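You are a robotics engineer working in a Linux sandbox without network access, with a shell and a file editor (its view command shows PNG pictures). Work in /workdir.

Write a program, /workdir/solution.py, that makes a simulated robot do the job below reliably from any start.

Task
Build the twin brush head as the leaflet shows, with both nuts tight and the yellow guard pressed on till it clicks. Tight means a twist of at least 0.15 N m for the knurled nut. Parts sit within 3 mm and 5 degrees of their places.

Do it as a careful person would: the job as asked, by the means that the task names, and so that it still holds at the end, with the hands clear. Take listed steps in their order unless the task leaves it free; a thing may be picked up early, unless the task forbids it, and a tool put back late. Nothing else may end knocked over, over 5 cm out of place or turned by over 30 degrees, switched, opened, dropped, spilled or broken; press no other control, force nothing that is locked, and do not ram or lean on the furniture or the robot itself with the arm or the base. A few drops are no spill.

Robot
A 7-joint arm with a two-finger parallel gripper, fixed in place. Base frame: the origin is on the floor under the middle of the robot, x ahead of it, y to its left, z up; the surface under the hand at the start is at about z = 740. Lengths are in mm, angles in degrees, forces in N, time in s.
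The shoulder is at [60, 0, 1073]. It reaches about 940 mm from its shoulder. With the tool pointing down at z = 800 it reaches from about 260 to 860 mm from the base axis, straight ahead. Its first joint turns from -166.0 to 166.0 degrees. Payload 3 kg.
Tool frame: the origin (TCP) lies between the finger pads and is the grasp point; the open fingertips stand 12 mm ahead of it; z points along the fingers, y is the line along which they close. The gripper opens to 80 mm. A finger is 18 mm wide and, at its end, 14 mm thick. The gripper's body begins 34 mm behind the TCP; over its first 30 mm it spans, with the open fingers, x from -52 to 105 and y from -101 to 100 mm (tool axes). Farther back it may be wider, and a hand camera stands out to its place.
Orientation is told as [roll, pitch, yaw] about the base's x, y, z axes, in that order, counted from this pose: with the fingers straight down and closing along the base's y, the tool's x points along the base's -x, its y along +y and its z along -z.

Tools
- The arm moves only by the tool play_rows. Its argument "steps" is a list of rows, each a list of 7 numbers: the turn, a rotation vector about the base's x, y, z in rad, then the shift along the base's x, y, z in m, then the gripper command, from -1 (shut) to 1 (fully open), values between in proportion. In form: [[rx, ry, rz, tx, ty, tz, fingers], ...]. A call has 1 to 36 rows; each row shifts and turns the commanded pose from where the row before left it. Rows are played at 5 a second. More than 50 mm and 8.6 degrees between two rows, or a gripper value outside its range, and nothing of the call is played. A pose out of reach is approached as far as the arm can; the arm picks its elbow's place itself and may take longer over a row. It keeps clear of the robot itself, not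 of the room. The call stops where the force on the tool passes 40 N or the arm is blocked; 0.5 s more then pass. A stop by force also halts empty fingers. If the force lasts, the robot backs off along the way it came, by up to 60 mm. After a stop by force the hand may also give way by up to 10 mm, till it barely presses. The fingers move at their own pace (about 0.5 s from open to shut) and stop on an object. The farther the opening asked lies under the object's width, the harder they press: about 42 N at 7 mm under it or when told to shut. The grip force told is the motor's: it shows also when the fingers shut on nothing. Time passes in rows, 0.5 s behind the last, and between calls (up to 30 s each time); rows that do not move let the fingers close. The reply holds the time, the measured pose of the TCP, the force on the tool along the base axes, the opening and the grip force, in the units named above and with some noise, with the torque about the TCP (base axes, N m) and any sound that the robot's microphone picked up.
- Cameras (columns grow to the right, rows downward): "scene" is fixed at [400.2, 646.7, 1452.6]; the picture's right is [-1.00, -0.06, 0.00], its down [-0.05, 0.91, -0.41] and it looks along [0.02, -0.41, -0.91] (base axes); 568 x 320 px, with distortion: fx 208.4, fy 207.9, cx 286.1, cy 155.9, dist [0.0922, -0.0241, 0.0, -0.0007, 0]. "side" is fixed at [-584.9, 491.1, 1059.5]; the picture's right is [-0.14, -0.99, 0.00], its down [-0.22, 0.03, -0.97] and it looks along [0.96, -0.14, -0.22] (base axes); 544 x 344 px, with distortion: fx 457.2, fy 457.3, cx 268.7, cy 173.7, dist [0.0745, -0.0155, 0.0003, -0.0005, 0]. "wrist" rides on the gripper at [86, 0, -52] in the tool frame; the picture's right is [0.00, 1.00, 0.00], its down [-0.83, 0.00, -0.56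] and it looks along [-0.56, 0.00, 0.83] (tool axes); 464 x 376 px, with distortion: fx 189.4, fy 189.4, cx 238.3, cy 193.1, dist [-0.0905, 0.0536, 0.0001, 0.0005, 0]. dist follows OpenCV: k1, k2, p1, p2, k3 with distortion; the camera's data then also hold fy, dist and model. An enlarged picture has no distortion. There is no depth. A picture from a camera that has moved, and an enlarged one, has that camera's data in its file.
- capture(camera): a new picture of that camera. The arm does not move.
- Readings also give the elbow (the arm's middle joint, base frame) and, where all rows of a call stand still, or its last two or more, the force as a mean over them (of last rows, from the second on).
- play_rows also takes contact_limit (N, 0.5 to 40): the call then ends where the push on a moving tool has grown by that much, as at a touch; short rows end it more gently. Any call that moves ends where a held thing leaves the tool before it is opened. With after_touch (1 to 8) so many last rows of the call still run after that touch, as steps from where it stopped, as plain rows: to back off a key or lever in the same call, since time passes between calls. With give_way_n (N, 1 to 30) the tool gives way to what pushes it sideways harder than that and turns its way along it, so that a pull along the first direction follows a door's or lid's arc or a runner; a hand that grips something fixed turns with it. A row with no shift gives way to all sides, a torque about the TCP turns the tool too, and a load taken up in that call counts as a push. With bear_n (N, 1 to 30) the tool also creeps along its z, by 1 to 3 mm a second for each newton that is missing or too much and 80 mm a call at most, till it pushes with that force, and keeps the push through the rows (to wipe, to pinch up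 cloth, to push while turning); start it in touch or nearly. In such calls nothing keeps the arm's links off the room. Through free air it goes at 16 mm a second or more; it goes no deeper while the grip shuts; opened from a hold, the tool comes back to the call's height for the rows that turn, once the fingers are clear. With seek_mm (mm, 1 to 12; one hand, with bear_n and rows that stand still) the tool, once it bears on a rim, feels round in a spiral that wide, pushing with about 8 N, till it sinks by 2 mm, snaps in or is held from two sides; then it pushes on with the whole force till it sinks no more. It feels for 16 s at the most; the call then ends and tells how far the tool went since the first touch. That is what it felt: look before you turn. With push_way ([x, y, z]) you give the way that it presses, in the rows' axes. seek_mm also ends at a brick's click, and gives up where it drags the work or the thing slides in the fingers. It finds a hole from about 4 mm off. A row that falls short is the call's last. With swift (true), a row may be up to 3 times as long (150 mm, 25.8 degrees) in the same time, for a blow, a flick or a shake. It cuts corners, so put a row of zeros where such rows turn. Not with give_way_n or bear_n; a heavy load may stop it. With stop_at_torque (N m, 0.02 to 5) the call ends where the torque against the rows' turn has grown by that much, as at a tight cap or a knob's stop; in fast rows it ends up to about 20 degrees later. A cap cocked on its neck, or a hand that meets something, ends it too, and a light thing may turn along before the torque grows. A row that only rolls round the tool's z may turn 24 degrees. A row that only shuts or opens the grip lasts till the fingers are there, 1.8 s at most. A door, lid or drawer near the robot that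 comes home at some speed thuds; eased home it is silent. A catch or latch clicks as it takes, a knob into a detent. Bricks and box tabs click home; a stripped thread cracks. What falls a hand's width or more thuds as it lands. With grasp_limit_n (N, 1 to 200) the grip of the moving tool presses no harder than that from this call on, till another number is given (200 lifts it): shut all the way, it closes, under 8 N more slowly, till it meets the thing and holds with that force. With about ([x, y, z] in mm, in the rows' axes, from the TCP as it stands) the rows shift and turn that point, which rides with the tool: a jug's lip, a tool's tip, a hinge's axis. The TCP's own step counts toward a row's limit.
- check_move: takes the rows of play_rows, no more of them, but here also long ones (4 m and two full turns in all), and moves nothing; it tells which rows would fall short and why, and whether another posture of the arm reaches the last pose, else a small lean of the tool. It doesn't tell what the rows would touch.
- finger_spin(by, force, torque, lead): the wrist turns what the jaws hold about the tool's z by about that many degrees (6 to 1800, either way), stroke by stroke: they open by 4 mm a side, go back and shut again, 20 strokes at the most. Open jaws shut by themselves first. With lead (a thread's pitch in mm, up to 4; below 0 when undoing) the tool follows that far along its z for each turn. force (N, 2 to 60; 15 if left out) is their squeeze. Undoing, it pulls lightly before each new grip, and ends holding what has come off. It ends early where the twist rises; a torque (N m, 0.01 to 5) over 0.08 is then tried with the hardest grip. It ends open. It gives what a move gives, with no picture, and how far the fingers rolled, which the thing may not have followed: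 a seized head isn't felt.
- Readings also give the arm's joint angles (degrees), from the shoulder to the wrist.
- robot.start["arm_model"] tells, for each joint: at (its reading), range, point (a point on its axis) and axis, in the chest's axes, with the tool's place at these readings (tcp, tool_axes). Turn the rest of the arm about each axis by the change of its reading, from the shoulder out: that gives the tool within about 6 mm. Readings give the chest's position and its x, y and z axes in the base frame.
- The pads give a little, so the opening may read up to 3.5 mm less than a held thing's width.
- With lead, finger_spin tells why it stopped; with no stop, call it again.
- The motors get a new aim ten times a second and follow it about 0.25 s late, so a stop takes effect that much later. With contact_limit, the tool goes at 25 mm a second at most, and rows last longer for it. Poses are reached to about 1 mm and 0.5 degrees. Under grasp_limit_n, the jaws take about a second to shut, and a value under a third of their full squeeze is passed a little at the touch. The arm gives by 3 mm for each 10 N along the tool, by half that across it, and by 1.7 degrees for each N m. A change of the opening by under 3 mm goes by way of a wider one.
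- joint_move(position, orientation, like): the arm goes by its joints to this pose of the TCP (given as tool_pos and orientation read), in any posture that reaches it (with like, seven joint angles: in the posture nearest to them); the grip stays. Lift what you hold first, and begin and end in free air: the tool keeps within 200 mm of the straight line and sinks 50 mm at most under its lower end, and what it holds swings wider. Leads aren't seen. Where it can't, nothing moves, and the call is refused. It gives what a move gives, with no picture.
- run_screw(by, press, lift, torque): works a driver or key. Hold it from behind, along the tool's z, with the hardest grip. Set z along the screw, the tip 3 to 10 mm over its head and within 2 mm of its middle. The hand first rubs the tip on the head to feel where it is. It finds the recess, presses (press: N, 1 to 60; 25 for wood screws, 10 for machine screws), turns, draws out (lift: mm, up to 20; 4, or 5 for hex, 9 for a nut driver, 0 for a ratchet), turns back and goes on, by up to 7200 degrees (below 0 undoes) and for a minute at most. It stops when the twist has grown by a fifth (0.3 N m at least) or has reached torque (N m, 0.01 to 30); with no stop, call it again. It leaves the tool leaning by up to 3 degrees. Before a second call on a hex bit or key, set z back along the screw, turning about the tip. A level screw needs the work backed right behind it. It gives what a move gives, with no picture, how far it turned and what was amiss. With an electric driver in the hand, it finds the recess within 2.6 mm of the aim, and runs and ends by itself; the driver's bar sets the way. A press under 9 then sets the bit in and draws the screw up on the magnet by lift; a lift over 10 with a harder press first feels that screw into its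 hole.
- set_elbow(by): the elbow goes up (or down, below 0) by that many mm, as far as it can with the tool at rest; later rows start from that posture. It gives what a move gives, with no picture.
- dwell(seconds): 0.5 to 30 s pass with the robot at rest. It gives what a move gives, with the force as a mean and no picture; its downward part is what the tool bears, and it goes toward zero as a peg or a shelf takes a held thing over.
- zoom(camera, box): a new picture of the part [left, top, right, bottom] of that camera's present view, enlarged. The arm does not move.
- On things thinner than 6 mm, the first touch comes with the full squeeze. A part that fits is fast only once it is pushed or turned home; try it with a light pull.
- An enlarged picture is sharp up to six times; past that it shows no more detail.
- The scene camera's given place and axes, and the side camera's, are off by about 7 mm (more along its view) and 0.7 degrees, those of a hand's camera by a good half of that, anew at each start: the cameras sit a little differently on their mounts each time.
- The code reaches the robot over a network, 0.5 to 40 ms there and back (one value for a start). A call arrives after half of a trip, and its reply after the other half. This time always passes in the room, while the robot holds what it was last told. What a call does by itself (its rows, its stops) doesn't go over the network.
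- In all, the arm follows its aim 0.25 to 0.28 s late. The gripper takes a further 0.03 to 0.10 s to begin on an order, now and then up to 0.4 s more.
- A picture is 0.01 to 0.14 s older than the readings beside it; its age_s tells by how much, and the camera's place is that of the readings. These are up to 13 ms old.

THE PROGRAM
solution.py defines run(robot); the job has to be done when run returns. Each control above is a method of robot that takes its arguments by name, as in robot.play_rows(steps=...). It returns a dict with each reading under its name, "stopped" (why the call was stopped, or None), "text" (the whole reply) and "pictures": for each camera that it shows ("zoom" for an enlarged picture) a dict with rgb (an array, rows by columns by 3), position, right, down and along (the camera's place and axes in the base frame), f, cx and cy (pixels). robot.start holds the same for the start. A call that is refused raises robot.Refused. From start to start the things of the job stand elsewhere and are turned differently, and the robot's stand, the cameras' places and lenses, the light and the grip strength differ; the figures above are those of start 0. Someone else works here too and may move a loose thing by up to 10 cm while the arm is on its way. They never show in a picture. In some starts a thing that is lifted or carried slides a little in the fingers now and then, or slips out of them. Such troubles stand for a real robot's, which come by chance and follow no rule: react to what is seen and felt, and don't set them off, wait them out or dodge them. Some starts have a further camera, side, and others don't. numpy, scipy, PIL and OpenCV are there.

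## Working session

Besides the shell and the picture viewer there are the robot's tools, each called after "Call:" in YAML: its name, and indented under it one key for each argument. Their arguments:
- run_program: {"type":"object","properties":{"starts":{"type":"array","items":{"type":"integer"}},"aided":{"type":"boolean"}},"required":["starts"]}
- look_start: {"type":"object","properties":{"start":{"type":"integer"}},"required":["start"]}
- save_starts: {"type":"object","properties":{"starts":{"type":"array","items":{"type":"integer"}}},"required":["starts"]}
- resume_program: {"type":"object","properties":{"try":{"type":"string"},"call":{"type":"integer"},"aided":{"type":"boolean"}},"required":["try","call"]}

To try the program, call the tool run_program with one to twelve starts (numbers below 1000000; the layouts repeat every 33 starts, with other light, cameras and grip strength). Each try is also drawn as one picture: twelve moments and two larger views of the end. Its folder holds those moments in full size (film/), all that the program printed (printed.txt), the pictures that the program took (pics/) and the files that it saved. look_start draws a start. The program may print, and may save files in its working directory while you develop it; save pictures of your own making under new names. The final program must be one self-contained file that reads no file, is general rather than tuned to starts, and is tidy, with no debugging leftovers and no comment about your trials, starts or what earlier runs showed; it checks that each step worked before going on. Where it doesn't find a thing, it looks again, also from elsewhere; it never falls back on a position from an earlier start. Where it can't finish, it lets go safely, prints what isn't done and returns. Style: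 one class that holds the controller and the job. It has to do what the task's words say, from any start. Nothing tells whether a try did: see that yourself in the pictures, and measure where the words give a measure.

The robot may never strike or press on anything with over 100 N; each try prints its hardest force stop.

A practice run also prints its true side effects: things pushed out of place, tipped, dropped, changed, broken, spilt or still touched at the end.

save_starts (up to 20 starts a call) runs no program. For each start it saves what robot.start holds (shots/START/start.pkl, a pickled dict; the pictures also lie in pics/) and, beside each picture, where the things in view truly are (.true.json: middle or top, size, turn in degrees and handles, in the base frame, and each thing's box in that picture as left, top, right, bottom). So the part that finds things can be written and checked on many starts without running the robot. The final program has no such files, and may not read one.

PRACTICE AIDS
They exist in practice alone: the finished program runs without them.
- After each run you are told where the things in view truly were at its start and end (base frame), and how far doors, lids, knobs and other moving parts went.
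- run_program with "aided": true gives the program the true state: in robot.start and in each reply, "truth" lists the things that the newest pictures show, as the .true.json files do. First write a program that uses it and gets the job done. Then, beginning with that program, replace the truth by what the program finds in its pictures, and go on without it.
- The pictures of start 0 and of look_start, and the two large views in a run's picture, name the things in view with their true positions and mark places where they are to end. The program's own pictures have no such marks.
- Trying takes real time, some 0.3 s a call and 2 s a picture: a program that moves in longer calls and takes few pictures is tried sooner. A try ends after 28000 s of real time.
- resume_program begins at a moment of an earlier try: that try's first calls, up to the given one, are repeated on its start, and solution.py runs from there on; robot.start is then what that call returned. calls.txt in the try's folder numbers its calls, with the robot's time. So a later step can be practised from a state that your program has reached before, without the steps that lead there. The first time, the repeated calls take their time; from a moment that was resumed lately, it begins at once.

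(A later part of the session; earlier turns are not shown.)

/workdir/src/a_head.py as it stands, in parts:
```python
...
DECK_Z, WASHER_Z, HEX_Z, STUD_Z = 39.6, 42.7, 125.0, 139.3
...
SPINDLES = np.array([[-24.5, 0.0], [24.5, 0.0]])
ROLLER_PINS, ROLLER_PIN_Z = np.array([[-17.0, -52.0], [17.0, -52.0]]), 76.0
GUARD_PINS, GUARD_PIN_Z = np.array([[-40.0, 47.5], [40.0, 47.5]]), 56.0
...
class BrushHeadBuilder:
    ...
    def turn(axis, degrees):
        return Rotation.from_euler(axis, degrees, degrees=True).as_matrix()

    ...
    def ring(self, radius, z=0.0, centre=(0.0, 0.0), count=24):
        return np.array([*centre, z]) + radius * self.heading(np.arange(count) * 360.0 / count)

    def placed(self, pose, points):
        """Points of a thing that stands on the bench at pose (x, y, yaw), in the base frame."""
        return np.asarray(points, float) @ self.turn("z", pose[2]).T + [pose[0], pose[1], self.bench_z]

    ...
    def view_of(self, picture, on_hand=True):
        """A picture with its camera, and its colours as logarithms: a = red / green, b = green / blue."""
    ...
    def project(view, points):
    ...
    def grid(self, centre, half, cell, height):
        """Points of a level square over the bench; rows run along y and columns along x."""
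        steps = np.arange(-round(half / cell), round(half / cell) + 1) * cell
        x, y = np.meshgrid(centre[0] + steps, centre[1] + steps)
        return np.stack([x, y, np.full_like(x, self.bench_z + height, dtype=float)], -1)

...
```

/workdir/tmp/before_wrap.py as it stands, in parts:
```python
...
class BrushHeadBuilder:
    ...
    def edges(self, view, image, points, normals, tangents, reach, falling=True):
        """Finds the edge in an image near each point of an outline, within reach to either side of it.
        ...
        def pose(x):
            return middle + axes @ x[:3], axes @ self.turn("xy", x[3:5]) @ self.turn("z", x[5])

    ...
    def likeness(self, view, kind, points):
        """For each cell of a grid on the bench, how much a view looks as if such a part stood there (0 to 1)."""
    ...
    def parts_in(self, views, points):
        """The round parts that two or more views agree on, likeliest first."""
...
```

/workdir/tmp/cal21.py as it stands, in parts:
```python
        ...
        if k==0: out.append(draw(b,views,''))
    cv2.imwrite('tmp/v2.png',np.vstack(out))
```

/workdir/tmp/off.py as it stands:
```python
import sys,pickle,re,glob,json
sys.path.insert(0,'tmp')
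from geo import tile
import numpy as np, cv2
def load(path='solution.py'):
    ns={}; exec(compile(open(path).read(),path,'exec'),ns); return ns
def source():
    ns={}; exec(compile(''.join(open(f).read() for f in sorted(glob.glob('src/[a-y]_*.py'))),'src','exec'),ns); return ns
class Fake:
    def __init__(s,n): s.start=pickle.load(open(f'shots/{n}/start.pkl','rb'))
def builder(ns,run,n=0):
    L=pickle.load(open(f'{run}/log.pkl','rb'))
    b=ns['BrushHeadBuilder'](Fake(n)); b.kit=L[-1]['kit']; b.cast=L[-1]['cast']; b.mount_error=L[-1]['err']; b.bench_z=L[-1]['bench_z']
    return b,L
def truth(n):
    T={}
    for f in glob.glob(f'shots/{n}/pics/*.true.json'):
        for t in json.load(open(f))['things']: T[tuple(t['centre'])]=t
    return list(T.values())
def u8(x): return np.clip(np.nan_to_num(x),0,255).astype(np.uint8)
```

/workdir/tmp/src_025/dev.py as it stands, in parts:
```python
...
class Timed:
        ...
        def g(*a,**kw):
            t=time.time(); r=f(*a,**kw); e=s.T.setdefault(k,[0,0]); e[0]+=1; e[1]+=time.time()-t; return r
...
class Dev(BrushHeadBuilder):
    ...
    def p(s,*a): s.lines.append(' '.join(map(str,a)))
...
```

```bash
cd /workdir; cat > tmp/s36.py <<'EOF'
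import sys; sys.path.insert(0,'tmp')
from off import *
np.set_printoptions(suppress=True,precision=2,linewidth=200)
ns=source(); run='runs/030_start36'
b,L=builder(ns,run)
T=[(633,658,761),(553,599,780)]
rows=[]
for i in (8,65):
    V=[b.view_of(x['pic']) for x in L[i:i+15]]
    P=b.grid(b.placed(b.kit,[40,-75,0]),620,2,0)
    F=b.parts_in(V,P)
    print(i,[(p.kind,p.pose[:2].round(),round(float(p.score),2)) for p in F if p.kind in('nut','roller')])
    for t in T:
        G=b.grid(t,40,2,0)
        for kind in('nut','roller'):
            print('  ',t,kind,np.round([b.likeness(v,kind,G)[16:25,16:25].max() for v in V],2))
        if i==8:
            row=[]
            for k,v in enumerate(V):
                u=b.project(v,np.array(t,float))
                if 0<u[0]<v.rgb.shape[1] and 0<u[1]<v.rgb.shape[0]:
                    M=np.array([[3,0,120-3*u[0]],[0,3,120-3*u[1]]]); im=u8(cv2.warpAffine(v.rgb,M,(240,240),flags=cv2.INTER_CUBIC)).copy()
                    cv2.putText(im,str(k),(5,20),0,.7,(255,0,255),2); row.append(im)
            rows.append(np.hstack((row+[0*row[0]]*7)[:7]))
cv2.imwrite('tmp/v2.png',np.vstack(rows)[...,::-1])
EOF
python3 tmp/s36.py; sed -n '136,200p' runs/030_start43/dev.txt | grep -v "^##" | cut -c1-175 | head -52
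```

```text
8 [('nut', array([437., 358.]), 0.97), ('roller', array([427., 598.]), 0.97), ('nut', array([553., 614.]), 0.95), ('nut', array([633., 656.]), 0.78)]
   (633, 658, 761) nut [0.   0.   0.   0.   0.   0.8  0.64 0.   0.   0.   0.   0.   0.71 0.63 0.73]
   (633, 658, 761) roller [0.   0.   0.   0.   0.   0.06 0.   0.   0.   0.   0.   0.   0.   0.   0.  ]
   (553, 599, 780) nut [0.   0.   0.   0.   0.   0.   0.02 0.89 0.   0.   0.   0.   0.48 0.32 0.02]
   (553, 599, 780) roller [0.   0.   0.   0.   0.   0.   0.94 0.88 0.   0.   0.   0.   0.92 0.93 0.92]
65 [('roller', array([427., 598.]), 0.97), ('roller', array([553., 598.]), 0.97), ('nut', array([439., 358.]), 0.97), ('nut', array([633., 656.]), 0.8)]
   (633, 658, 761) nut [0.   0.   0.   0.86 0.   0.78 0.59 0.   0.   0.   0.   0.   0.63 0.67 0.67]
   (633, 658, 761) roller [0.   0.   0.   0.   0.   0.02 0.   0.   0.   0.   0.   0.   0.   0.   0.  ]
   (553, 599, 780) nut [0.   0.   0.   0.02 0.   0.03 0.15 0.64 0.   0.   0.   0.   0.02 0.91 0.02]
   (553, 599, 780) roller [0.   0.   0.   0.96 0.   0.94 0.92 0.9  0.   0.   0.   0.   0.94 0.93 0.95]
  plan_set_down ('[-219.9, -38.6]', 'r', 408, 'z', '13.61', 'turn', 0, 'pitch', -1) gap 21.7
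   stop t 847.0 kit [-221.1, -40.0, 22.2] o [-0.2, -0.4, 4.9] F [-0.7, -0.4, -0.6] gap 21.7 26.4 STOP r 3: F changed by as much as was asked; th
  release t 847.0 kit [-221.1, -40.0, 22.2] o [-0.2, -0.4, 4.9] F [-0.7, -0.4, -0.6] gap 21.7 26.4 STOP r 3: F changed by as much as was asked; th
   foot 9.20 elbow J3 0.4
  rescued t 850.0 kit [-222.8, -40.3, 173.3] o [-0.2, -0.7, 4.9] F [-0.1, -0.8, -0.3] gap 31.6 0.0 
examine#108 [-219.9, -38.6] r 408 ['rol0.66', 'nut0.96'] cpu 6.0 -> ('nut', '[-220.0, -52.1, 10.4]', 'up', [-0.0, 0.01, 1.0])
examine#112 [0.0, 0.0] r 483 ['rol0.46'] cpu 1.7 -> None
grasp nut [453.2, 35.0, -1.8] r 395 turn 45 along 0.0 t 896.5
  fit#117 nut bench q0.85/1.00 d [-0.1, 0.1, -0.0] rot [-0.0, -0.0, -0.0] gap 39.9
  fit#118 nut hand q0.71/1.00 d [0.3, -0.5, -0.1] rot [0.0, -0.7, 0.0] gap 23.4
  tighten t 913.5 kit [24.5, -2.2, 154.9] o [0.0, 0.8, 90.1] F [-0.1, -0.7, -0.7] gap 23.4 26.3 
   spin 253.0 the arm has no room for the strokes z 157.38 J [57.2, 94.2, -95.2, 131.7, 89.8, 95.1, 118.7]
   resists False
   spin 0.0 the grip shut on nothing z 143.88 J [56.5, 58.6, -83.4, 133.0, 69.6, 64.7, -80.6]
   resists False
   spin 0.0 the jaws are shut, and hold nothing z 145.18 J [57.0, 61.9, -84.5, 132.6, 71.8, 67.4, -45.2]
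   stop t 1000.4 kit [30.7, 1.6, 147.1] o [-0.1, -0.9, -45.3] F [1.0, -0.2, -1.2] gap 0.1 20.5 STOP r 4: the torque grew by the amount asked; the commanded pose
   resists True
   True None [56.6, 64.7, -85.3, 132.3, 73.7, 68.5, -14.3] None
  release t 1002.8 kit [34.0, 1.7, 147.1] o [-0.2, -1.5, -57.6] F [0.6, 0.4, -0.3] gap 36.1 0.0 
   foot 126.24 elbow J3 -85.3
  squared -83.4 -8.3
  fit#119 nut seat q0.42/0.40 d [2.3, 2.1, -0.0] rot [0.0, -0.0, -0.0] gap 31.9
  fit#120 nut seat q0.33/0.21 d [2.2, 0.5, 0.0] rot [-0.0, 0.0, 0.0] gap 31.9
survey#121 gu0.93 ro0.97 missing ['roller', 'nut'] spots ['[40.2, -76.8]', '[-44.1, 185.4]', '[0.0, 0.0]'] 3
examine#136 [40.2, -76.8] r 432 ['rol0.00', 'nut0.00'] cpu 0.8 -> None
  squared -44.9 -11.8
examine#140 [-44.1, 185.4] r 647 ['rol0.57', 'nut0.82'] cpu 6.0 -> ('nut', '[-39.4, 182.8, 12.6]', 'up', [0.86, 0.51, 0.03])
  plan_rescue nut ('[-37.8, 179.7, 18.6]', 'dir', [-0.24, 0.44, -0.87], 'line', [0.86, 0.51, 0.03], 21.0)
   stop t 1138.5 kit [-36.5, 177.4, 25.2] o [2.2, 30.0, -148.1] F [-0.7, 0.8, 2.8] gap 31.0 0.1 STOP r 7: F changed by as much as was asked; th
  RESCUE FAILED t 1141.1 kit [7.3, 94.8, 184.9] o [1.3, 30.1, -148.6] F [-0.5, 0.6, 0.1] gap 31.1 0.0 
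  squared -52.1 -7.3
survey#144 gu0.89 ro0.97 missing ['roller', 'nut'] spots ['[-44.1, 185.4]', '[40.1, -76.9]', '[0.0, 0.0]'] 3
  squared 42.2 10.6
examine#159 [-44.1, 185.4] r 647 ['rol0.57', 'nut0.82'] cpu 5.7 -> ('nut', '[-39.4, 182.7, 12.0]', 'up', [0.86, 0.51, 0.01])
  plan_rescue nut ('[-37.7, 179.7, 18.1]', 'dir', [-0.25, 0.43, -0.87], 'line', [0.86, 0.51, 0.01], 21.0)
  squared -42.3 -42.2
   stop t 1249.2 kit [-35.2, 176.9, 24.3] o [0.9, 30.0, -148.6] F [-0.2, -0.1, 1.6] gap 31.0 0.1 STOP r 8: F changed by as much as was asked; th
  RESCUE FAILED t 1251.7 kit [8.3, 96.1, 185.1] o [0.8, 30.0, -148.6] F [0.1, 0.6, -0.4] gap 31.0 0.0 
  squared -61.0 -5.2
survey#163 gu0.89 ro0.96 missing ['roller', 'nut'] spots ['[41.7, -76.9]', '[-42.1, 185.5]', '[0.0, 0.0]'] 3
examine#178 [41.7, -76.9] r 433 ['rol0.00', 'nut0.00'] cpu 0.8 -> None
examine#182 [-42.1, 185.5] r 647 ['rol0.57', 'nut0.82'] cpu 6.0 -> ('nut', '[-39.8, 183.2, 11.9]', 'up', [0.86, 0.51, -0.01])
  plan_rescue nut ('[-37.9, 180.2, 17.9]', 'dir', [-0.26, 0.42, -0.87], 'line', [0.86, 0.51, -0.01], 21.0)
  squared -50.7 -40.9
   stop t 1375.7 kit [-36.2, 177.4, 24.5] o [-0.8, 30.1, -149.5] F [-1.3, 0.7, 0.3] gap 31.3 0.1 STOP r 5: F changed by as much as was asked; th
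  RESCUE FAILED t 1378.2 kit [12.5, 98.1, 186.1] o [-1.1, 30.5, -149.7] F [0.4, 1.0, 0.0] gap 30.9 0.0 
  squared -57.4 -14.7
```

View /workdir/tmp/v2.png

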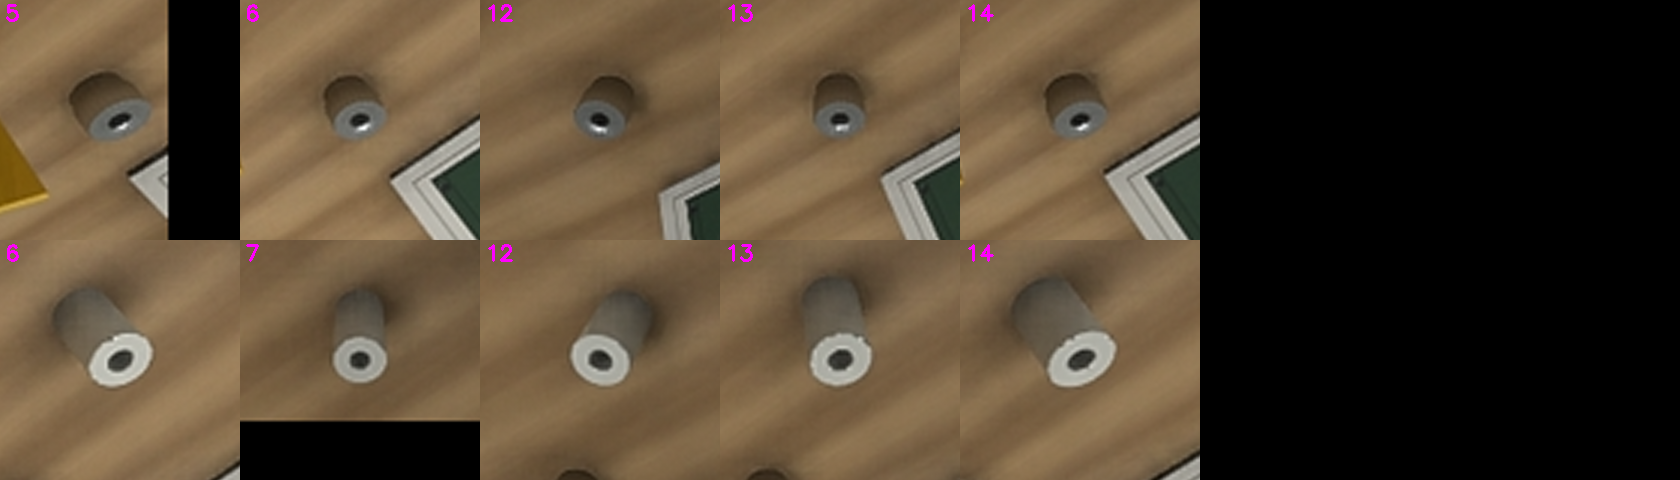

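```bash
cd /workdir; cat > tmp/pins.py <<'EOF'
import sys; sys.path.insert(0,'tmp')
from off import *
from scipy.optimize import least_squares
np.set_printoptions(suppress=True,precision=2,linewidth=200)
ns=source(); globals().update({k:v for k,v in ns.items() if k.isupper()})
for run in ['runs/030_start21','runs/030_start36','runs/030_start43','runs/030_start49']:
    b,L=builder(ns,run); V=[b.view_of(x['pic']) for x in L[1:8]]
    out=[]
    for xy,z in [(ROLLER_PINS[0],76),(ROLLER_PINS[1],76),(GUARD_PINS[0],56),(GUARD_PINS[1],56)]:
        x=np.array([*xy,z,2.9]); N=b.ring(1)@b.turn('z',b.kit[2]).T
        P=lambda x:b.placed(b.kit,b.ring(x[3],x[2],x[:2]))
        for reach in(1.5,1,.7,.7):
            F=[b.edges(v,v.light,P(x),N,np.cross([0,0,1],N),reach) for v in V]
            f=lambda x:np.concatenate([g(P(x))[s>.08] for g,s in F])
            x=least_squares(f,x,loss='cauchy',f_scale=.25).x
        out.append(f'{x} n{len(f(x))} sd{np.median(np.abs(f(x))):.2f}')
    print(run[-7:],' '.join(out))
b,L=builder(ns,'runs/030_start43')
I=[]
for i in (104,112):
    for x in L[i:i+4]:
        v=b.view_of(x['pic']); im=u8(v.rgb).copy(); im=cv2.resize(im,None,fx=2,fy=2,interpolation=cv2.INTER_CUBIC)
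        for xy,z in [(ROLLER_PINS[0],76),(ROLLER_PINS[1],76),(GUARD_PINS[0],56),(GUARD_PINS[1],56),(SPINDLES[1],STUD_Z)]:
            for p in b.project(v,b.placed(b.kit,b.ring(3.5,z,xy,10))): cv2.circle(im,tuple(int(t) for t in np.rint(2*p+.5)),1,(255,0,255),-1)
        u=(2*b.project(v,b.placed(b.kit,[0,0,80]))).astype(int)
        I.append(cv2.warpAffine(im,np.float32([[1,0,210-u[0]],[0,1,210-u[1]]]),(420,420)))
cv2.imwrite('tmp/v2.png',np.vstack([np.hstack(I[:4]),np.hstack(I[4:])])[...,::-1])
EOF
python3 tmp/pins.py; sed -n 134p runs/030_start43/dev.txt; sed -n '188,260p' runs/030_start43/dev.txt | grep -E "tighten|spin|resists|fit#|grasp|examine" | cut -c1-150 | head -24
```

```text
start21 [-17.16 -52.16  74.85   2.77] n113 sd0.11 [ 16.81 -52.23  74.9    2.76] n104 sd0.08 [-40.19  47.48  54.94   2.96] n126 sd0.15 [39.94 47.59 54.91  2.8 ] n106 sd0.16
start36 [-17.07 -52.1   75.04   2.63] n137 sd0.11 [ 16.87 -52.04  74.97   2.61] n111 sd0.11 [-40.16  47.65  54.95   2.71] n131 sd0.15 [39.8  47.83 54.93  2.79] n98 sd0.12
start43 [-17.04 -52.36  74.81   2.76] n106 sd0.13 [ 16.96 -52.54  74.61   2.81] n105 sd0.12 [-40.61  47.53  54.91   3.25] n100 sd0.15 [39.85 47.75 54.49  2.8 ] n77 sd0.19
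start49 [-17.12 -52.58  75.09   2.84] n123 sd0.12 [ 16.85 -52.45  75.19   2.86] n96 sd0.15 [-40.49  47.59  54.79   3.29] n83 sd0.13 [39.95 47.32 56.73  2.8 ] n53 sd0.12
   stop t 832.1 kit [28.6, -4.2, 159.5] o [-0.5, 0.7, 39.5] F [-0.8, -19.7, 1.1] gap 23.9 25.9 STOP r 2: F passed its limit at 42 N (the readi
examine#178 [41.7, -76.9] r 433 ['rol0.00', 'nut0.00'] cpu 0.8 -> None
examine#182 [-42.1, 185.5] r 647 ['rol0.57', 'nut0.82'] cpu 6.0 -> ('nut', '[-39.8, 183.2, 11.9]', 'up', [0.86, 0.51, -0.01])
examine#201 [-44.1, 185.4] r 647 ['rol0.57', 'nut0.82'] cpu 5.6 -> ('nut', '[-39.5, 183.2, 11.8]', 'up', [0.85, 0.52, 0.01])
examine#220 [-44.1, 185.4] r 647 ['rol0.58', 'nut0.83'] cpu 5.5 -> ('nut', '[-39.5, 183.1, 12.2]', 'up', [0.87, 0.49, 0.02])
examine#224 [-219.8, 57.4] r 504 ['rol0.62', 'nut0.88'] cpu 5.5 -> ('nut', '[-229.1, 57.8, 12.2]', 'up', [0.08, -1.0, -0.01])
examine#228 [-267.9, -6.5] r 447 ['rol0.66', 'nut0.97'] cpu 5.4 -> ('nut', '[-268.8, 3.0, 10.7]', 'up', [-0.02, 0.04, 1.0])
examine#232 [41.7, -76.9] r 433 ['rol0.00'] cpu 0.5 -> None
examine#236 [0.0, 0.0] r 483 ['rol0.43'] cpu 1.5 -> None
grasp nut [508.0, 83.7, 0.5] r 456 turn 45 along 0.0 t 1724.4
  fit#241 nut bench q0.75/1.00 d [0.8, -0.2, -0.0] rot [-0.0, 0.0, 0.0] gap 40.0
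  fit#242 nut hand q0.65/1.00 d [0.3, -0.2, -0.1] rot [-0.4, -0.4, -0.0] gap 23.4
  tighten t 1741.5 kit [24.1, -0.7, 154.7] o [0.4, 0.6, 90.3] F [0.0, -0.5, -0.4] gap 23.4 26.0 
   spin 344.0 the grip shut on nothing z 156.88 J [-0.1, 8.1, -24.6, 138.4, 3.2, 34.3, 46.9]
   resists False
   spin 223.0 it turns too hard, or the strokes slip, at about 0.13 N m z 145.68 J [-11.7, 8.0, -13.9, 140.3, 4.0, 31.6, -28.1]
   resists True
  fit#243 nut seat q0.48/0.50 d [-2.3, 0.8, -0.0] rot [0.0, -0.0, 0.0] gap 32.4
  fit#244 nut seat q0.27/0.46 d [-0.1, 0.1, -0.0] rot [0.0, -0.0, -0.0] gap 32.4
examine#260 [52.0, -73.0] r 442 ['rol0.00', 'nut0.00'] cpu 0.7 -> None
examine#264 [0.0, 0.0] r 483 ['rol0.36', 'nut0.43'] cpu 5.3 -> None
```

View /workdir/tmp/v2.png

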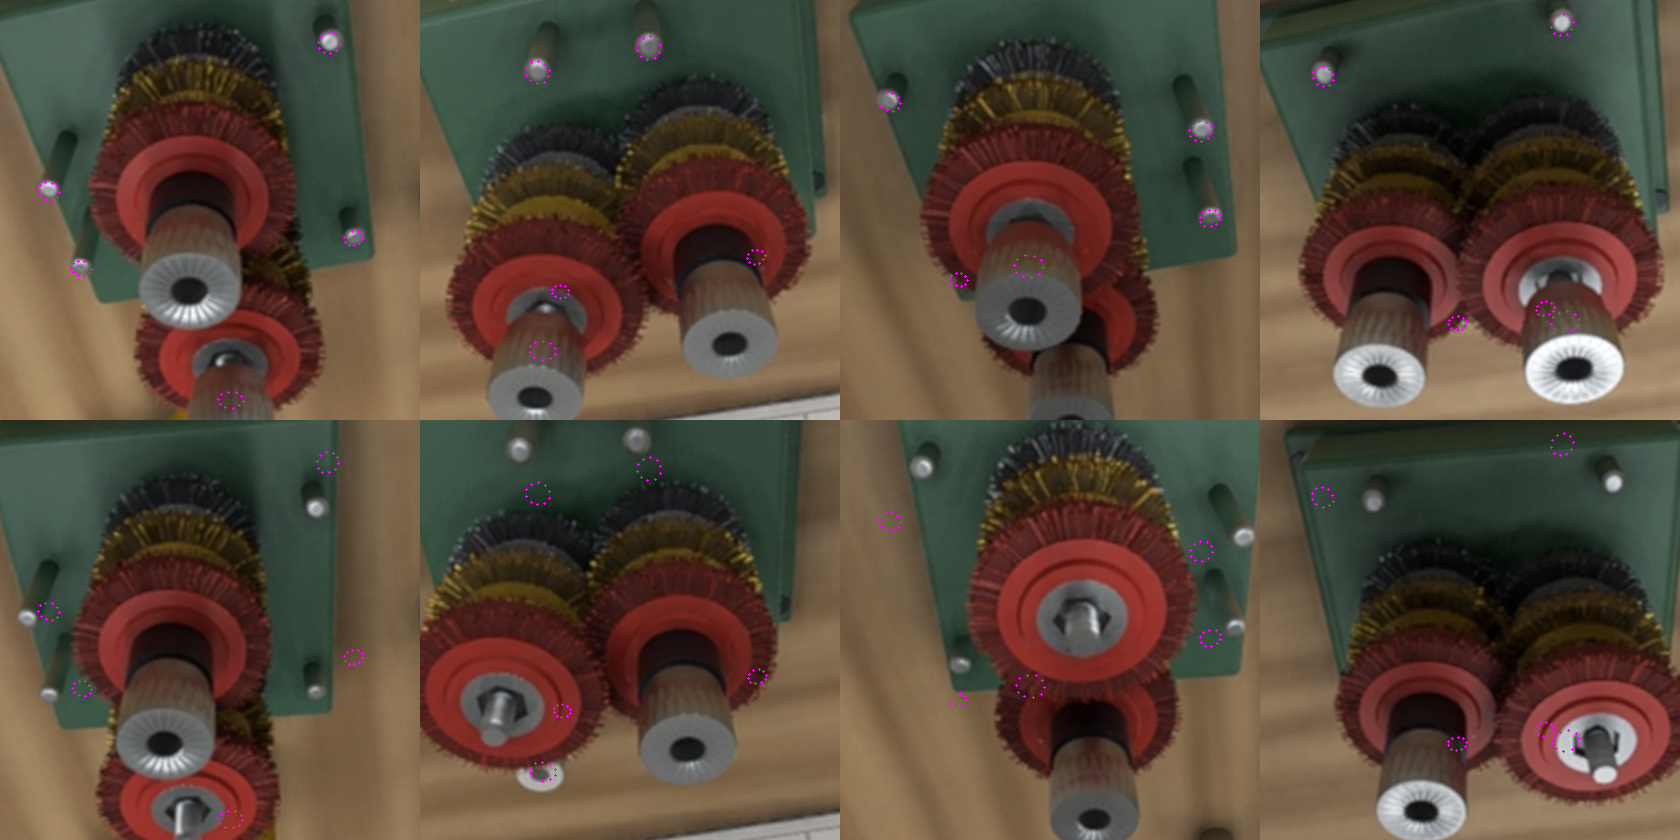

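```bash
cd /workdir && ls && wc -l src/*.py && cat src/a_head.py
```

```text
__pycache__
mk.sh
mkfinal.sh
pics
runs
shots
solution.py
src
start0
tmp
  400 src/a_head.py
   28 src/b_edges.py
   75 src/c_cal.py
   73 src/d_parts.py
  105 src/dev.py
  156 src/e_survey.py
   72 src/f_solid.py
  177 src/g_stray.py
  142 src/h_pick.py
  212 src/i_rescue.py
  160 src/j_fit.py
 1600 total
"""Builds the twin brush head: wheels and collars on two hex spindles, two nuts, two rollers, the guard.

Lengths are in mm and angles in degrees. The 'kit frame' lies on the bench between the two spindles,
with x to the right and y to the rear as the leaflet shows the housing.
"""
from contextlib import suppress
from types import SimpleNamespace

import cv2
import numpy as np
from scipy.ndimage import gaussian_filter, gaussian_filter1d
from scipy.optimize import least_squares
from scipy.spatial import cKDTree
from scipy.spatial.distance import cdist
from scipy.spatial.transform import Rotation

# The robot.
SHOULDER = np.array([60.0, 0.0, 1073.0])
FINGERS_DOWN = np.diag([-1.0, 1.0, -1.0])
UPPER_ARM, FOREARM, FOREARM_KINK = 326.6, 392.8, 12.1
WRIST_BACK, WRIST_ASIDE = 207.0, 88.0      # the wrist's centre, from the TCP
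WRIST_NEAR, WRIST_FAR = 235.0, 708.0       # its easy distances from the shoulder
SWING_LIMIT = 40.0                         # of the third joint
YAW_RANGE = (-100.0, 195.0)                # the tool's yaw, from the bearing of the TCP
# The hand as boxes that reach back along the tool's z: from x, to x, from |y|, to |y|, front face.
FINGER = np.array([[-9, 9, 0, 14, 12], [-10.5, 10.5, 0, 25, -10]], float)
HAND = np.array([[-25, 25, 0, 104, -31], [-34, 34, 0, 104, -52], [-55, 0, 0, 22, -45], [0, 108, 0, 43, -39],
                 [-60, 60, 0, 60, -100]], float)
ARM = np.array([[0, 0, 62], [0, 85, 50], [90, 0, 58], [90, 75, 42], [200, 0, 62]], float)   # balls: back, left, radius
OPEN_FIELD = (0.18, 0.0, 0.84, 0.66)       # what the hand's camera sees past the fingers, in shares of its picture
BENCH_Z = 740.0
CARRY_Z = 160.0                            # the lowest point of hand or load, over the bench, on the way
CELL = 2.0                                 # of the maps in which parts are sought
SURE = 0.45                                # the score from which a part counts as found

# The housing, in the kit frame.
BLOCKS = (((-67, -65, 0), (67, 57, 39.6)), ((-80, -67, 0), (80, 59, 6)))
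DECK_Z, WASHER_Z, HEX_Z, STUD_Z = 39.6, 42.7, 125.0, 139.3
WASHER_RADIUS, STUD_TOP_RADIUS = 10.85, 3.05
SPINDLES = np.array([[-24.5, 0.0], [24.5, 0.0]])
ROLLER_PINS, ROLLER_PIN_Z = np.array([[-17.0, -52.0], [17.0, -52.0]]), 76.0
GUARD_PINS, GUARD_PIN_Z = np.array([[-40.0, 47.5], [40.0, 47.5]]), 56.0

# The guard, from the bench between its two holes, with y toward its flange.
FLANGE_Z, FLANGE_HALF = 8.0, (52.0, 9.0)
PLATE_Y, PLATE_HALF, PLATE_Z, WING_Y = -10.5, 60.3, 95.4, -36.0
GUARD_GRIP_X = -8.0                        # here a finger has room beside the top wheel

# The loose parts: the height and radius of the face that is measured, the bore (of a hex bore: half the width across
# flats), the width between the jaws, the TCP's height over the part's foot when held, the profile (radius, height).
WHEEL = SimpleNamespace(height=14.0, face=11.23, bore=6.44, hexagon=True, width=57.0, hold=15.5,
                        profile=((6.9, 0), (11.2, 0), (28, 2), (28, 12), (11.2, 14), (6.9, 14)))
PARTS = {
    "guard": SimpleNamespace(height=8.0, face=54.0, bore=4.4, hexagon=False, width=3.0, hold=95.0),
    "steel wheel": WHEEL, "brass wheel": WHEEL, "red wheel": WHEEL,
    "roller": SimpleNamespace(height=40.0, face=11.0, bore=4.4, hexagon=False, width=22.0, hold=39.0,
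                              chamfers=(0.5, 0.5), profile=((4.7, 0), (11, 0), (11, 40), (4.7, 40))),
    "nut": SimpleNamespace(height=21.0, face=12.0, bore=4.27, hexagon=False, width=24.0, hold=20.0, chamfers=(0.5, 0.27),
                           profile=((4.5, 0), (10.5, 0), (10.5, 6.2), (12, 6.2), (12, 21), (4.5, 21))),
    "collar": SimpleNamespace(height=14.0, face=11.94, bore=6.44, hexagon=True, width=24.0, hold=15.5,
                              profile=((6.9, 0), (12, 0), (12, 14), (6.9, 14))),
}

# The leaflet leans back behind the housing. It gives the layers on the (left, right) spindle, from the bottom up.
LEAFLET_LEDGE, LEAFLET_SLOPE, LEAFLET_TOP = 18.0, 1.6, 230.0
LAYERS = [("steel wheel", "collar"), ("collar", "steel wheel"), ("brass wheel", "collar"),
          ("collar", "brass wheel"), ("red wheel", "collar"), ("collar", "red wheel")]
STACK_Z = WASHER_Z + WHEEL.height * len(LAYERS)
THREAD_PITCH, NUT_TORQUE, TIGHT = 1.25, 0.3, 0.17


class BrushHeadBuilder:
    def __init__(self, robot):
        self.robot = robot
        self.reading = robot.start
        self.grip = 1.0
        self.sounds = ""
        self.chance = np.random.default_rng(0)
        self.lens = robot.start["pictures"]["wrist"]
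        self.mount = (self.axes.T @ (self.lens["position"] - self.pos), self.axes.T @ self.camera_axes(self.lens))
        self.mount_error = np.zeros(6)
        self.cast = None                    # the colour cast of the hand's camera
        self.bench_z = BENCH_Z
        self.kit = None                     # the kit frame's x, y and yaw
        self.stock = []                     # the parts that stand ready on the bench
        self.held = None                    # the part in the hand, in the tool frame
        self.fitted = []                    # the places that are filled
        self.clutter = None                 # a map of what is on the bench and is no part of the job
        self.leaflet = np.zeros((0, 3))     # points on the leaflet
        self.litter = np.zeros((0, 3))      # points on whatever else is in the way
        self.room = np.zeros((0, 3))        # free spots: x, y and clear radius
        self.awkward = []                   # spots at which the upright hand could not take a part
        self.tried = []                     # grips already used on parts that lay anyhow
        self.misses = 0                     # searches in a row that left a part missing
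        self.upset = False                  # whether a part has gone astray since the last survey

    # ------------------------------------------------------------------ geometry

    @staticmethod
    def turn(axis, degrees):
        return Rotation.from_euler(axis, degrees, degrees=True).as_matrix()

    @staticmethod
    def heading(degrees):
        a = np.radians(degrees)
        return np.stack([np.cos(a), np.sin(a), np.zeros_like(a)], -1)

    @staticmethod
    def unit(vectors):
        return vectors / np.maximum(np.linalg.norm(vectors, axis=-1, keepdims=True), 1e-9)

    @staticmethod
    def bearing(point):
        return float(np.degrees(np.arctan2(point[1] - SHOULDER[1], point[0] - SHOULDER[0])))

    @staticmethod
    def radius(point):
        return float(np.hypot(point[0] - SHOULDER[0], point[1] - SHOULDER[1]))

    @staticmethod
    def yaw_of(axes):
        return float(np.degrees(np.arctan2(axes[1, 0], axes[0, 0])))

    @staticmethod
    def nearest_yaw(yaw, wanted, period=360.0):
        return float(wanted + (yaw - wanted + period / 2) % period - period / 2)

    def ring(self, radius, z=0.0, centre=(0.0, 0.0), count=24):
        return np.array([*centre, z]) + radius * self.heading(np.arange(count) * 360.0 / count)

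    def placed(self, pose, points):
        """Points of a thing that stands on the bench at pose (x, y, yaw), in the base frame."""
        return np.asarray(points, float) @ self.turn("z", pose[2]).T + [pose[0], pose[1], self.bench_z]

    def in_kit(self, points):
        return (np.asarray(points, float) - self.placed(self.kit, [0, 0, 0])) @ self.turn("z", self.kit[2])

    # ------------------------------------------------------------------ motion

    @property
    def pos(self):
        return np.array(self.reading["tool_pos"], float)

    @property
    def axes(self):
        return self.turn("xyz", self.reading["orientation"]) @ FINGERS_DOWN

    @property
    def yaw(self):
        """The tool's yaw, counted on past half a turn as the wrist is wound."""
        joints = self.reading["joint angles"]
        return self.nearest_yaw(self.reading["orientation"][2], joints[0] + joints[2] - joints[6])

    def attitude(self, yaw, pitch=0.0):
        """The tool's axes; a pitch above 0 lifts the side of the camera."""
        return self.turn("z", yaw) @ self.turn("y", pitch) @ FINGERS_DOWN

    def lean_needed(self, point):
        """The least outward lean of the fingers (inward below 0) with which the arm reaches a point."""
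        leans = np.array(sorted(range(-40, 41), key=abs), float)
        s, c = np.sin(np.radians(leans)), np.cos(np.radians(leans))
        span = np.hypot(self.radius(point) - WRIST_BACK * s - WRIST_ASIDE * c,
                        point[2] + WRIST_BACK * c - WRIST_ASIDE * s - SHOULDER[2])
        return leans[np.argmin(np.maximum(0, np.maximum(WRIST_NEAR - span, span - WRIST_FAR)))]

    def leaning(self, point, yaw):
        """The tool's axes at a yaw, leaning no more than the reach to the point demands."""
        sideways = self.heading(self.bearing(point) - 90)
        return Rotation.from_rotvec(np.radians(self.lean_needed(point)) * sideways).as_matrix() @ self.attitude(yaw)

    def play(self, rows, **options):
        for first in range(0, len(rows), 36):
            steps = [[float(v) for v in row] for row in rows[first:first + 36]]
            self.reading = self.robot.play_rows(steps=steps, **options)
            self.sounds += str(self.reading.get("heard", ""))
            if self.reading["stopped"]:
                break
        return not self.reading["stopped"]

    def follow(self, poses, step=45.0, rest=0, **options):
        """Moves the tool through (point, axes) pairs; False if it was stopped or fell short."""
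        rows, here, axes = [], self.pos, self.axes
        for point, goal in poses:
            shift = np.asarray(point, float) - here
            twist = Rotation.from_matrix(goal @ axes.T).as_rotvec()
            count = int(max(np.linalg.norm(shift) / step, np.degrees(np.linalg.norm(twist)) / 8.4)) + 1
            rows += [[*(twist / count), *(shift / count / 1000), self.grip]] * count
            here, axes = np.asarray(point, float), goal
        return self.play(rows + [[0, 0, 0, 0, 0, 0, self.grip]] * rest, **options) and np.linalg.norm(self.pos - here) < 8

    def shift(self, by, **options):
        return self.follow([(self.pos + by, self.axes)], **options)

    def safe_height(self):
        """The height of the TCP at which hand and load pass over the housing."""
        return self.bench_z + CARRY_Z + (self.held.depth if self.held else 15)

    def rise(self, extra=0.0, rest=0):
        for step in (45, 20, 10, 5):
            height = self.safe_height() + extra - self.pos[2]
            if height < 6 or self.shift([0, 0, height], step=step, rest=rest) or not self.reading["stopped"]:
                return
        raise RuntimeError(f"the hand could not be lifted: {self.reading['stopped']}")

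    def travel(self, point, yaw, pitch=None, rest=0):
        """Goes to a point in free air, round the robot's own axis and above the housing."""
        self.rise()
        first = np.array([self.radius(self.pos), self.bearing(self.pos), self.pos[2], self.yaw])
        last = np.array([self.radius(point), self.bearing(point), point[2], yaw])
        way = np.abs(last - first)
        length = np.linalg.norm([way[0], np.radians(way[1]) * max(first[0], last[0]), way[2]])
        count = int(max(length / 44, way[3] / 8)) + 1
        poses = []
        for share in np.linspace(0, 1, count + 1)[1:-1]:
            r, bearing, z, turned = first + share * (last - first)
            via = np.array([*(SHOULDER + r * self.heading(bearing))[:2], z])
            poses.append((via, self.leaning(via, turned)))
        poses.append((point, self.leaning(point, yaw) if pitch is None else self.attitude(yaw, pitch)))
        self.follow(poses, rest=rest)
        if self.held and not self.gripping():
            return
        if self.reading["stopped"]:
            raise RuntimeError(f"the arm was stopped on its way: {self.reading['stopped']}")
        if abs(self.reading["joint angles"][2]) > SWING_LIMIT:
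            self.square_up(rest)

    def square_up(self, rest):
        """Brings the elbow back into the plane through the tool; the tool dips as it does, so it goes up first."""
        point, axes = self.pos, self.axes
        self.rise(50)
        _, lift, swing, elbow, _, bend, roll = self.reading["joint angles"]
        like = [self.bearing(point), float(lift * np.cos(np.radians(swing))), 0, elbow, 0, bend, roll]
        with suppress(self.robot.Refused):
            self.reading = self.robot.joint_move(position=self.pos.tolist(), orientation=list(self.reading["orientation"]),
                                                 like=like)
        self.follow([(point, axes)], step=25, rest=rest)

    # ------------------------------------------------------------------ cameras

    @staticmethod
    def camera_axes(picture):
        u, _, vt = np.linalg.svd(np.array([picture["right"], picture["down"], picture["along"]], float).T)
        return u @ vt

    def view_of(self, picture, on_hand=True):
        """A picture with its camera, and its colours as logarithms: a = red / green, b = green / blue."""
        rgb = np.asarray(picture["rgb"], np.float32)
        logs = np.log(cv2.GaussianBlur(rgb, (0, 0), 0.7) + 5)
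        a, b, light = logs[..., 0] - logs[..., 1], logs[..., 1] - logs[..., 2], logs.mean(2)
        wood = (a > 0.1) & (a < 0.4) & (b > 0.2) & (b < 0.55) & (light > 3.9)
        cast = self.cast if on_hand else None
        if cast is None:
            cast = (np.median(a[wood]) - 0.19, np.median(b[wood]) - 0.27) if wood.mean() > 0.02 else (0.03, 0.06)
        view = SimpleNamespace(
            rgb=rgb, a=a - cast[0], b=b - cast[1], cast=cast,
            light=light - np.median(light[wood] if wood.mean() > 0.02 else light),
            focal=np.array([picture["f"], picture.get("fy", picture["f"])]),
            middle=np.array([picture["cx"], picture["cy"]]), dist=picture.get("dist"),
            told=(np.array(picture["position"], float), self.camera_axes(picture)))
        self.correct(view, self.mount_error if on_hand else np.zeros(6))
        return view

    @staticmethod
    def correct(view, error):
        """Sets a view's camera to its told place plus an error of the mount (shift and turn, camera axes)."""
        place, axes = view.told
        view.place = place + axes @ error[:3]
        view.axes = axes @ Rotation.from_rotvec(np.radians(error[3:])).as_matrix()

    @staticmethod
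    def project(view, points):
        local = (np.asarray(points, float) - view.place) @ view.axes
        flat = local[..., :2] / np.maximum(local[..., 2:], 1e-3)
        if view.dist is not None:
            k1, k2, p1, p2, k3 = view.dist
            x, y = flat[..., 0], flat[..., 1]
            r = x * x + y * y
            gain = np.where(r < 3, 1 + r * (k1 + r * (k2 + r * k3)), 10)
            flat = np.stack([x * gain + 2 * p1 * x * y + p2 * (r + 2 * x * x),
                             y * gain + 2 * p2 * x * y + p1 * (r + 2 * y * y)], -1)
        return view.middle + view.focal * flat

    def sample(self, view, image, points):
        """An image's values at a 2-D array of points in space; NaN outside the picture."""
        pixels = np.clip(self.project(view, points), -9, 9999).astype(np.float32)
        return cv2.remap(np.asarray(image, np.float32), pixels[..., 0], pixels[..., 1], cv2.INTER_LINEAR,
                         borderMode=cv2.BORDER_CONSTANT, borderValue=(np.nan,) * 3)

    def grid(self, centre, half, cell, height):
        """Points of a level square over the bench; rows run along y and columns along x."""
        steps = np.arange(-round(half / cell), round(half / cell) + 1) * cell
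        x, y = np.meshgrid(centre[0] + steps, centre[1] + steps)
        return np.stack([x, y, np.full_like(x, self.bench_z + height, dtype=float)], -1)

    def enlarged(self, box=OPEN_FIELD):
        """A picture from the hand's camera of a box given as shares of its width and height."""
        box = np.tile(self.lens["rgb"].shape[1::-1], 2) * np.asarray(box, float)
        return self.view_of(self.robot.zoom(camera="wrist", box=box.tolist())["pictures"]["zoom"])

    def look(self, points):
        """A picture from the hand's camera, enlarged on the given points."""
        lens = self.view_of(self.lens)
        lens.told = (self.pos + self.axes @ self.mount[0], self.axes @ self.mount[1])
        self.correct(lens, self.mount_error)
        shares = np.clip(self.project(lens, points) / lens.rgb.shape[1::-1], 0, 1)
        half = np.maximum(np.ptp(shares, axis=0) / 2, 1 / 12)
        middle = np.clip((shares.min(0) + shares.max(0)) / 2, half, 1 - half)
        return self.enlarged([*(middle - half), *(middle + half)])

    @staticmethod
    def ramp(values, low, high):
        return np.clip((values - low) / (high - low), 0, 1)

    def green(self, view):
        return self.ramp(view.a, -0.05, -0.14) * self.ramp(view.b, -0.02, 0.06)

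    def grey(self, view):
        return self.ramp(np.hypot(view.a + 0.02, view.b + 0.04), 0.24, 0.14)

    def red(self, view):
        return self.ramp(view.a, 0.4, 0.55) * self.ramp(view.b, 0.4, 0.25)

    def yellow(self, view):
        return self.ramp(view.b, 0.38, 0.52) * self.ramp(view.a, 0.55, 0.42)

    def deep_yellow(self, view):
        return self.yellow(view) * self.ramp(view.b, 0.9, 1.15)

    def bare(self, view):
        """Where a picture shows the wooden bench or the blue table beside it."""
        wood = self.ramp(np.hypot(view.a - 0.19, (view.b - 0.27) / 1.5), 0.11, 0.06)
        blue = self.ramp(np.hypot(view.a + 0.2, view.b + 0.18), 0.11, 0.06)
        return np.maximum(wood, blue) * self.ramp(view.light, -0.9, -0.65)

    def seen(self, views, colour, points):
        """What each view shows of a colour at a 2-D array of points, masked where they are out of sight."""
        return np.ma.masked_invalid([self.sample(view, colour(view), points) for view in views])

    def match(self, views, probes, centre, reach, cell, yaws):
        """The pose (x, y, yaw) at which probes (colour, points, weight) score best, and that score."""
        span = max(np.linalg.norm(points[:, :2], axis=1).max() for _, points, _ in probes)
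        inner, margin = round(reach / cell), int(span / cell) + 2
        size, layers = 2 * inner + 1, []
        for colour, points, weight in probes:
            for z in np.unique(points[:, 2]):
                layer = self.seen(views, colour, self.grid(centre, (inner + margin) * cell, cell, z)).mean(0).filled(0)
                layers.append((layer * weight / len(points), points[points[:, 2] == z]))
        best = (None, -np.inf)
        for yaw in yaws:
            score, turn = np.zeros((size, size), np.float32), self.turn("z", yaw)
            for layer, points in layers:
                for column, row, _ in np.rint(points @ turn.T / cell).astype(int) + margin:
                    score += layer[row:row + size, column:column + size]
            row, column = np.unravel_index(score.argmax(), score.shape)
            if score.max() > best[1]:
                best = (np.array([centre[0] + (column - inner) * cell, centre[1] + (row - inner) * cell, yaw]),
                        float(score.max()))
        return best

    # ------------------------------------------------------------------ the housing

    def green_patches(self, view):
        """Middles of green patches within reach that are about as large as the housing, likeliest first."""
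        points = self.grid((400, 0), 850, 5, 35)
        mask = (self.sample(view, self.green(view), points) > 0.5).astype(np.uint8)
        _, labels, stats, _ = cv2.connectedComponentsWithStats(cv2.morphologyEx(mask, cv2.MORPH_CLOSE, np.ones((5, 5))))
        patches = [(abs(np.log(area * 25 / 18000)), points[labels == label].mean(0))
                   for label, area in enumerate(stats[:, 4]) if label and 4000 < area * 25 < 45000]
        return [middle for _, middle in sorted(patches, key=lambda patch: patch[0])
                if 300 < self.radius(middle) < 820 and abs(self.bearing(middle)) < 110]

    def housing_pose(self, view, near):
        deck = np.array([[x, y, DECK_Z] for x in range(-62, 63, 31) for y in (-60, -30, 25, 53)], float)
        around = np.array([[x, y, 10] for x in range(-60, 61, 30) for y in (-80, 74)]
                          + [[x, y, 10] for x in (-88, 88) for y in range(-50, 51, 25)], float)
        washers = np.vstack([self.ring(9, WASHER_Z, xy, 12) for xy in SPINDLES])
        tips = np.array([[*xy, ROLLER_PIN_Z] for xy in ROLLER_PINS] + [[*xy, GUARD_PIN_Z] for xy in GUARD_PINS]
                        + [[*xy, STUD_Z] for xy in SPINDLES])
        probes = [(self.green, deck, 1.0), (self.green, around, -0.7), (self.grey, washers, 1.0), (self.grey, tips, 0.7)]
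        pose, _ = self.match([view], probes, near, 70, 2, np.arange(0, 360, 3))
        return self.match([view], probes, pose, 4, 0.5, pose[2] + np.arange(-4, 4.1, 0.5))

    def find_housing(self):
        def views():
            for name, picture in self.robot.start["pictures"].items():
                yield self.view_of(picture, name == "wrist")
            for bearing in (0, 50, -50):
                self.travel([*(SHOULDER + 450 * self.heading(bearing))[:2], self.bench_z + 320], bearing)
                yield self.enlarged((0, 0, 1, 1))

        for view in views():
            for near in self.green_patches(view):
                bearing = self.bearing(near)
                self.travel([*(near - 10 * self.heading(bearing))[:2], self.bench_z + 260], bearing, rest=1)
                close = self.look(self.ring(150, near[2], near[:2]))
                pose, score = self.housing_pose(close, near)
                if score > 1.5:
                    self.kit, self.cast = pose, close.cast
                    return
        raise RuntimeError("the green housing was not found")
```

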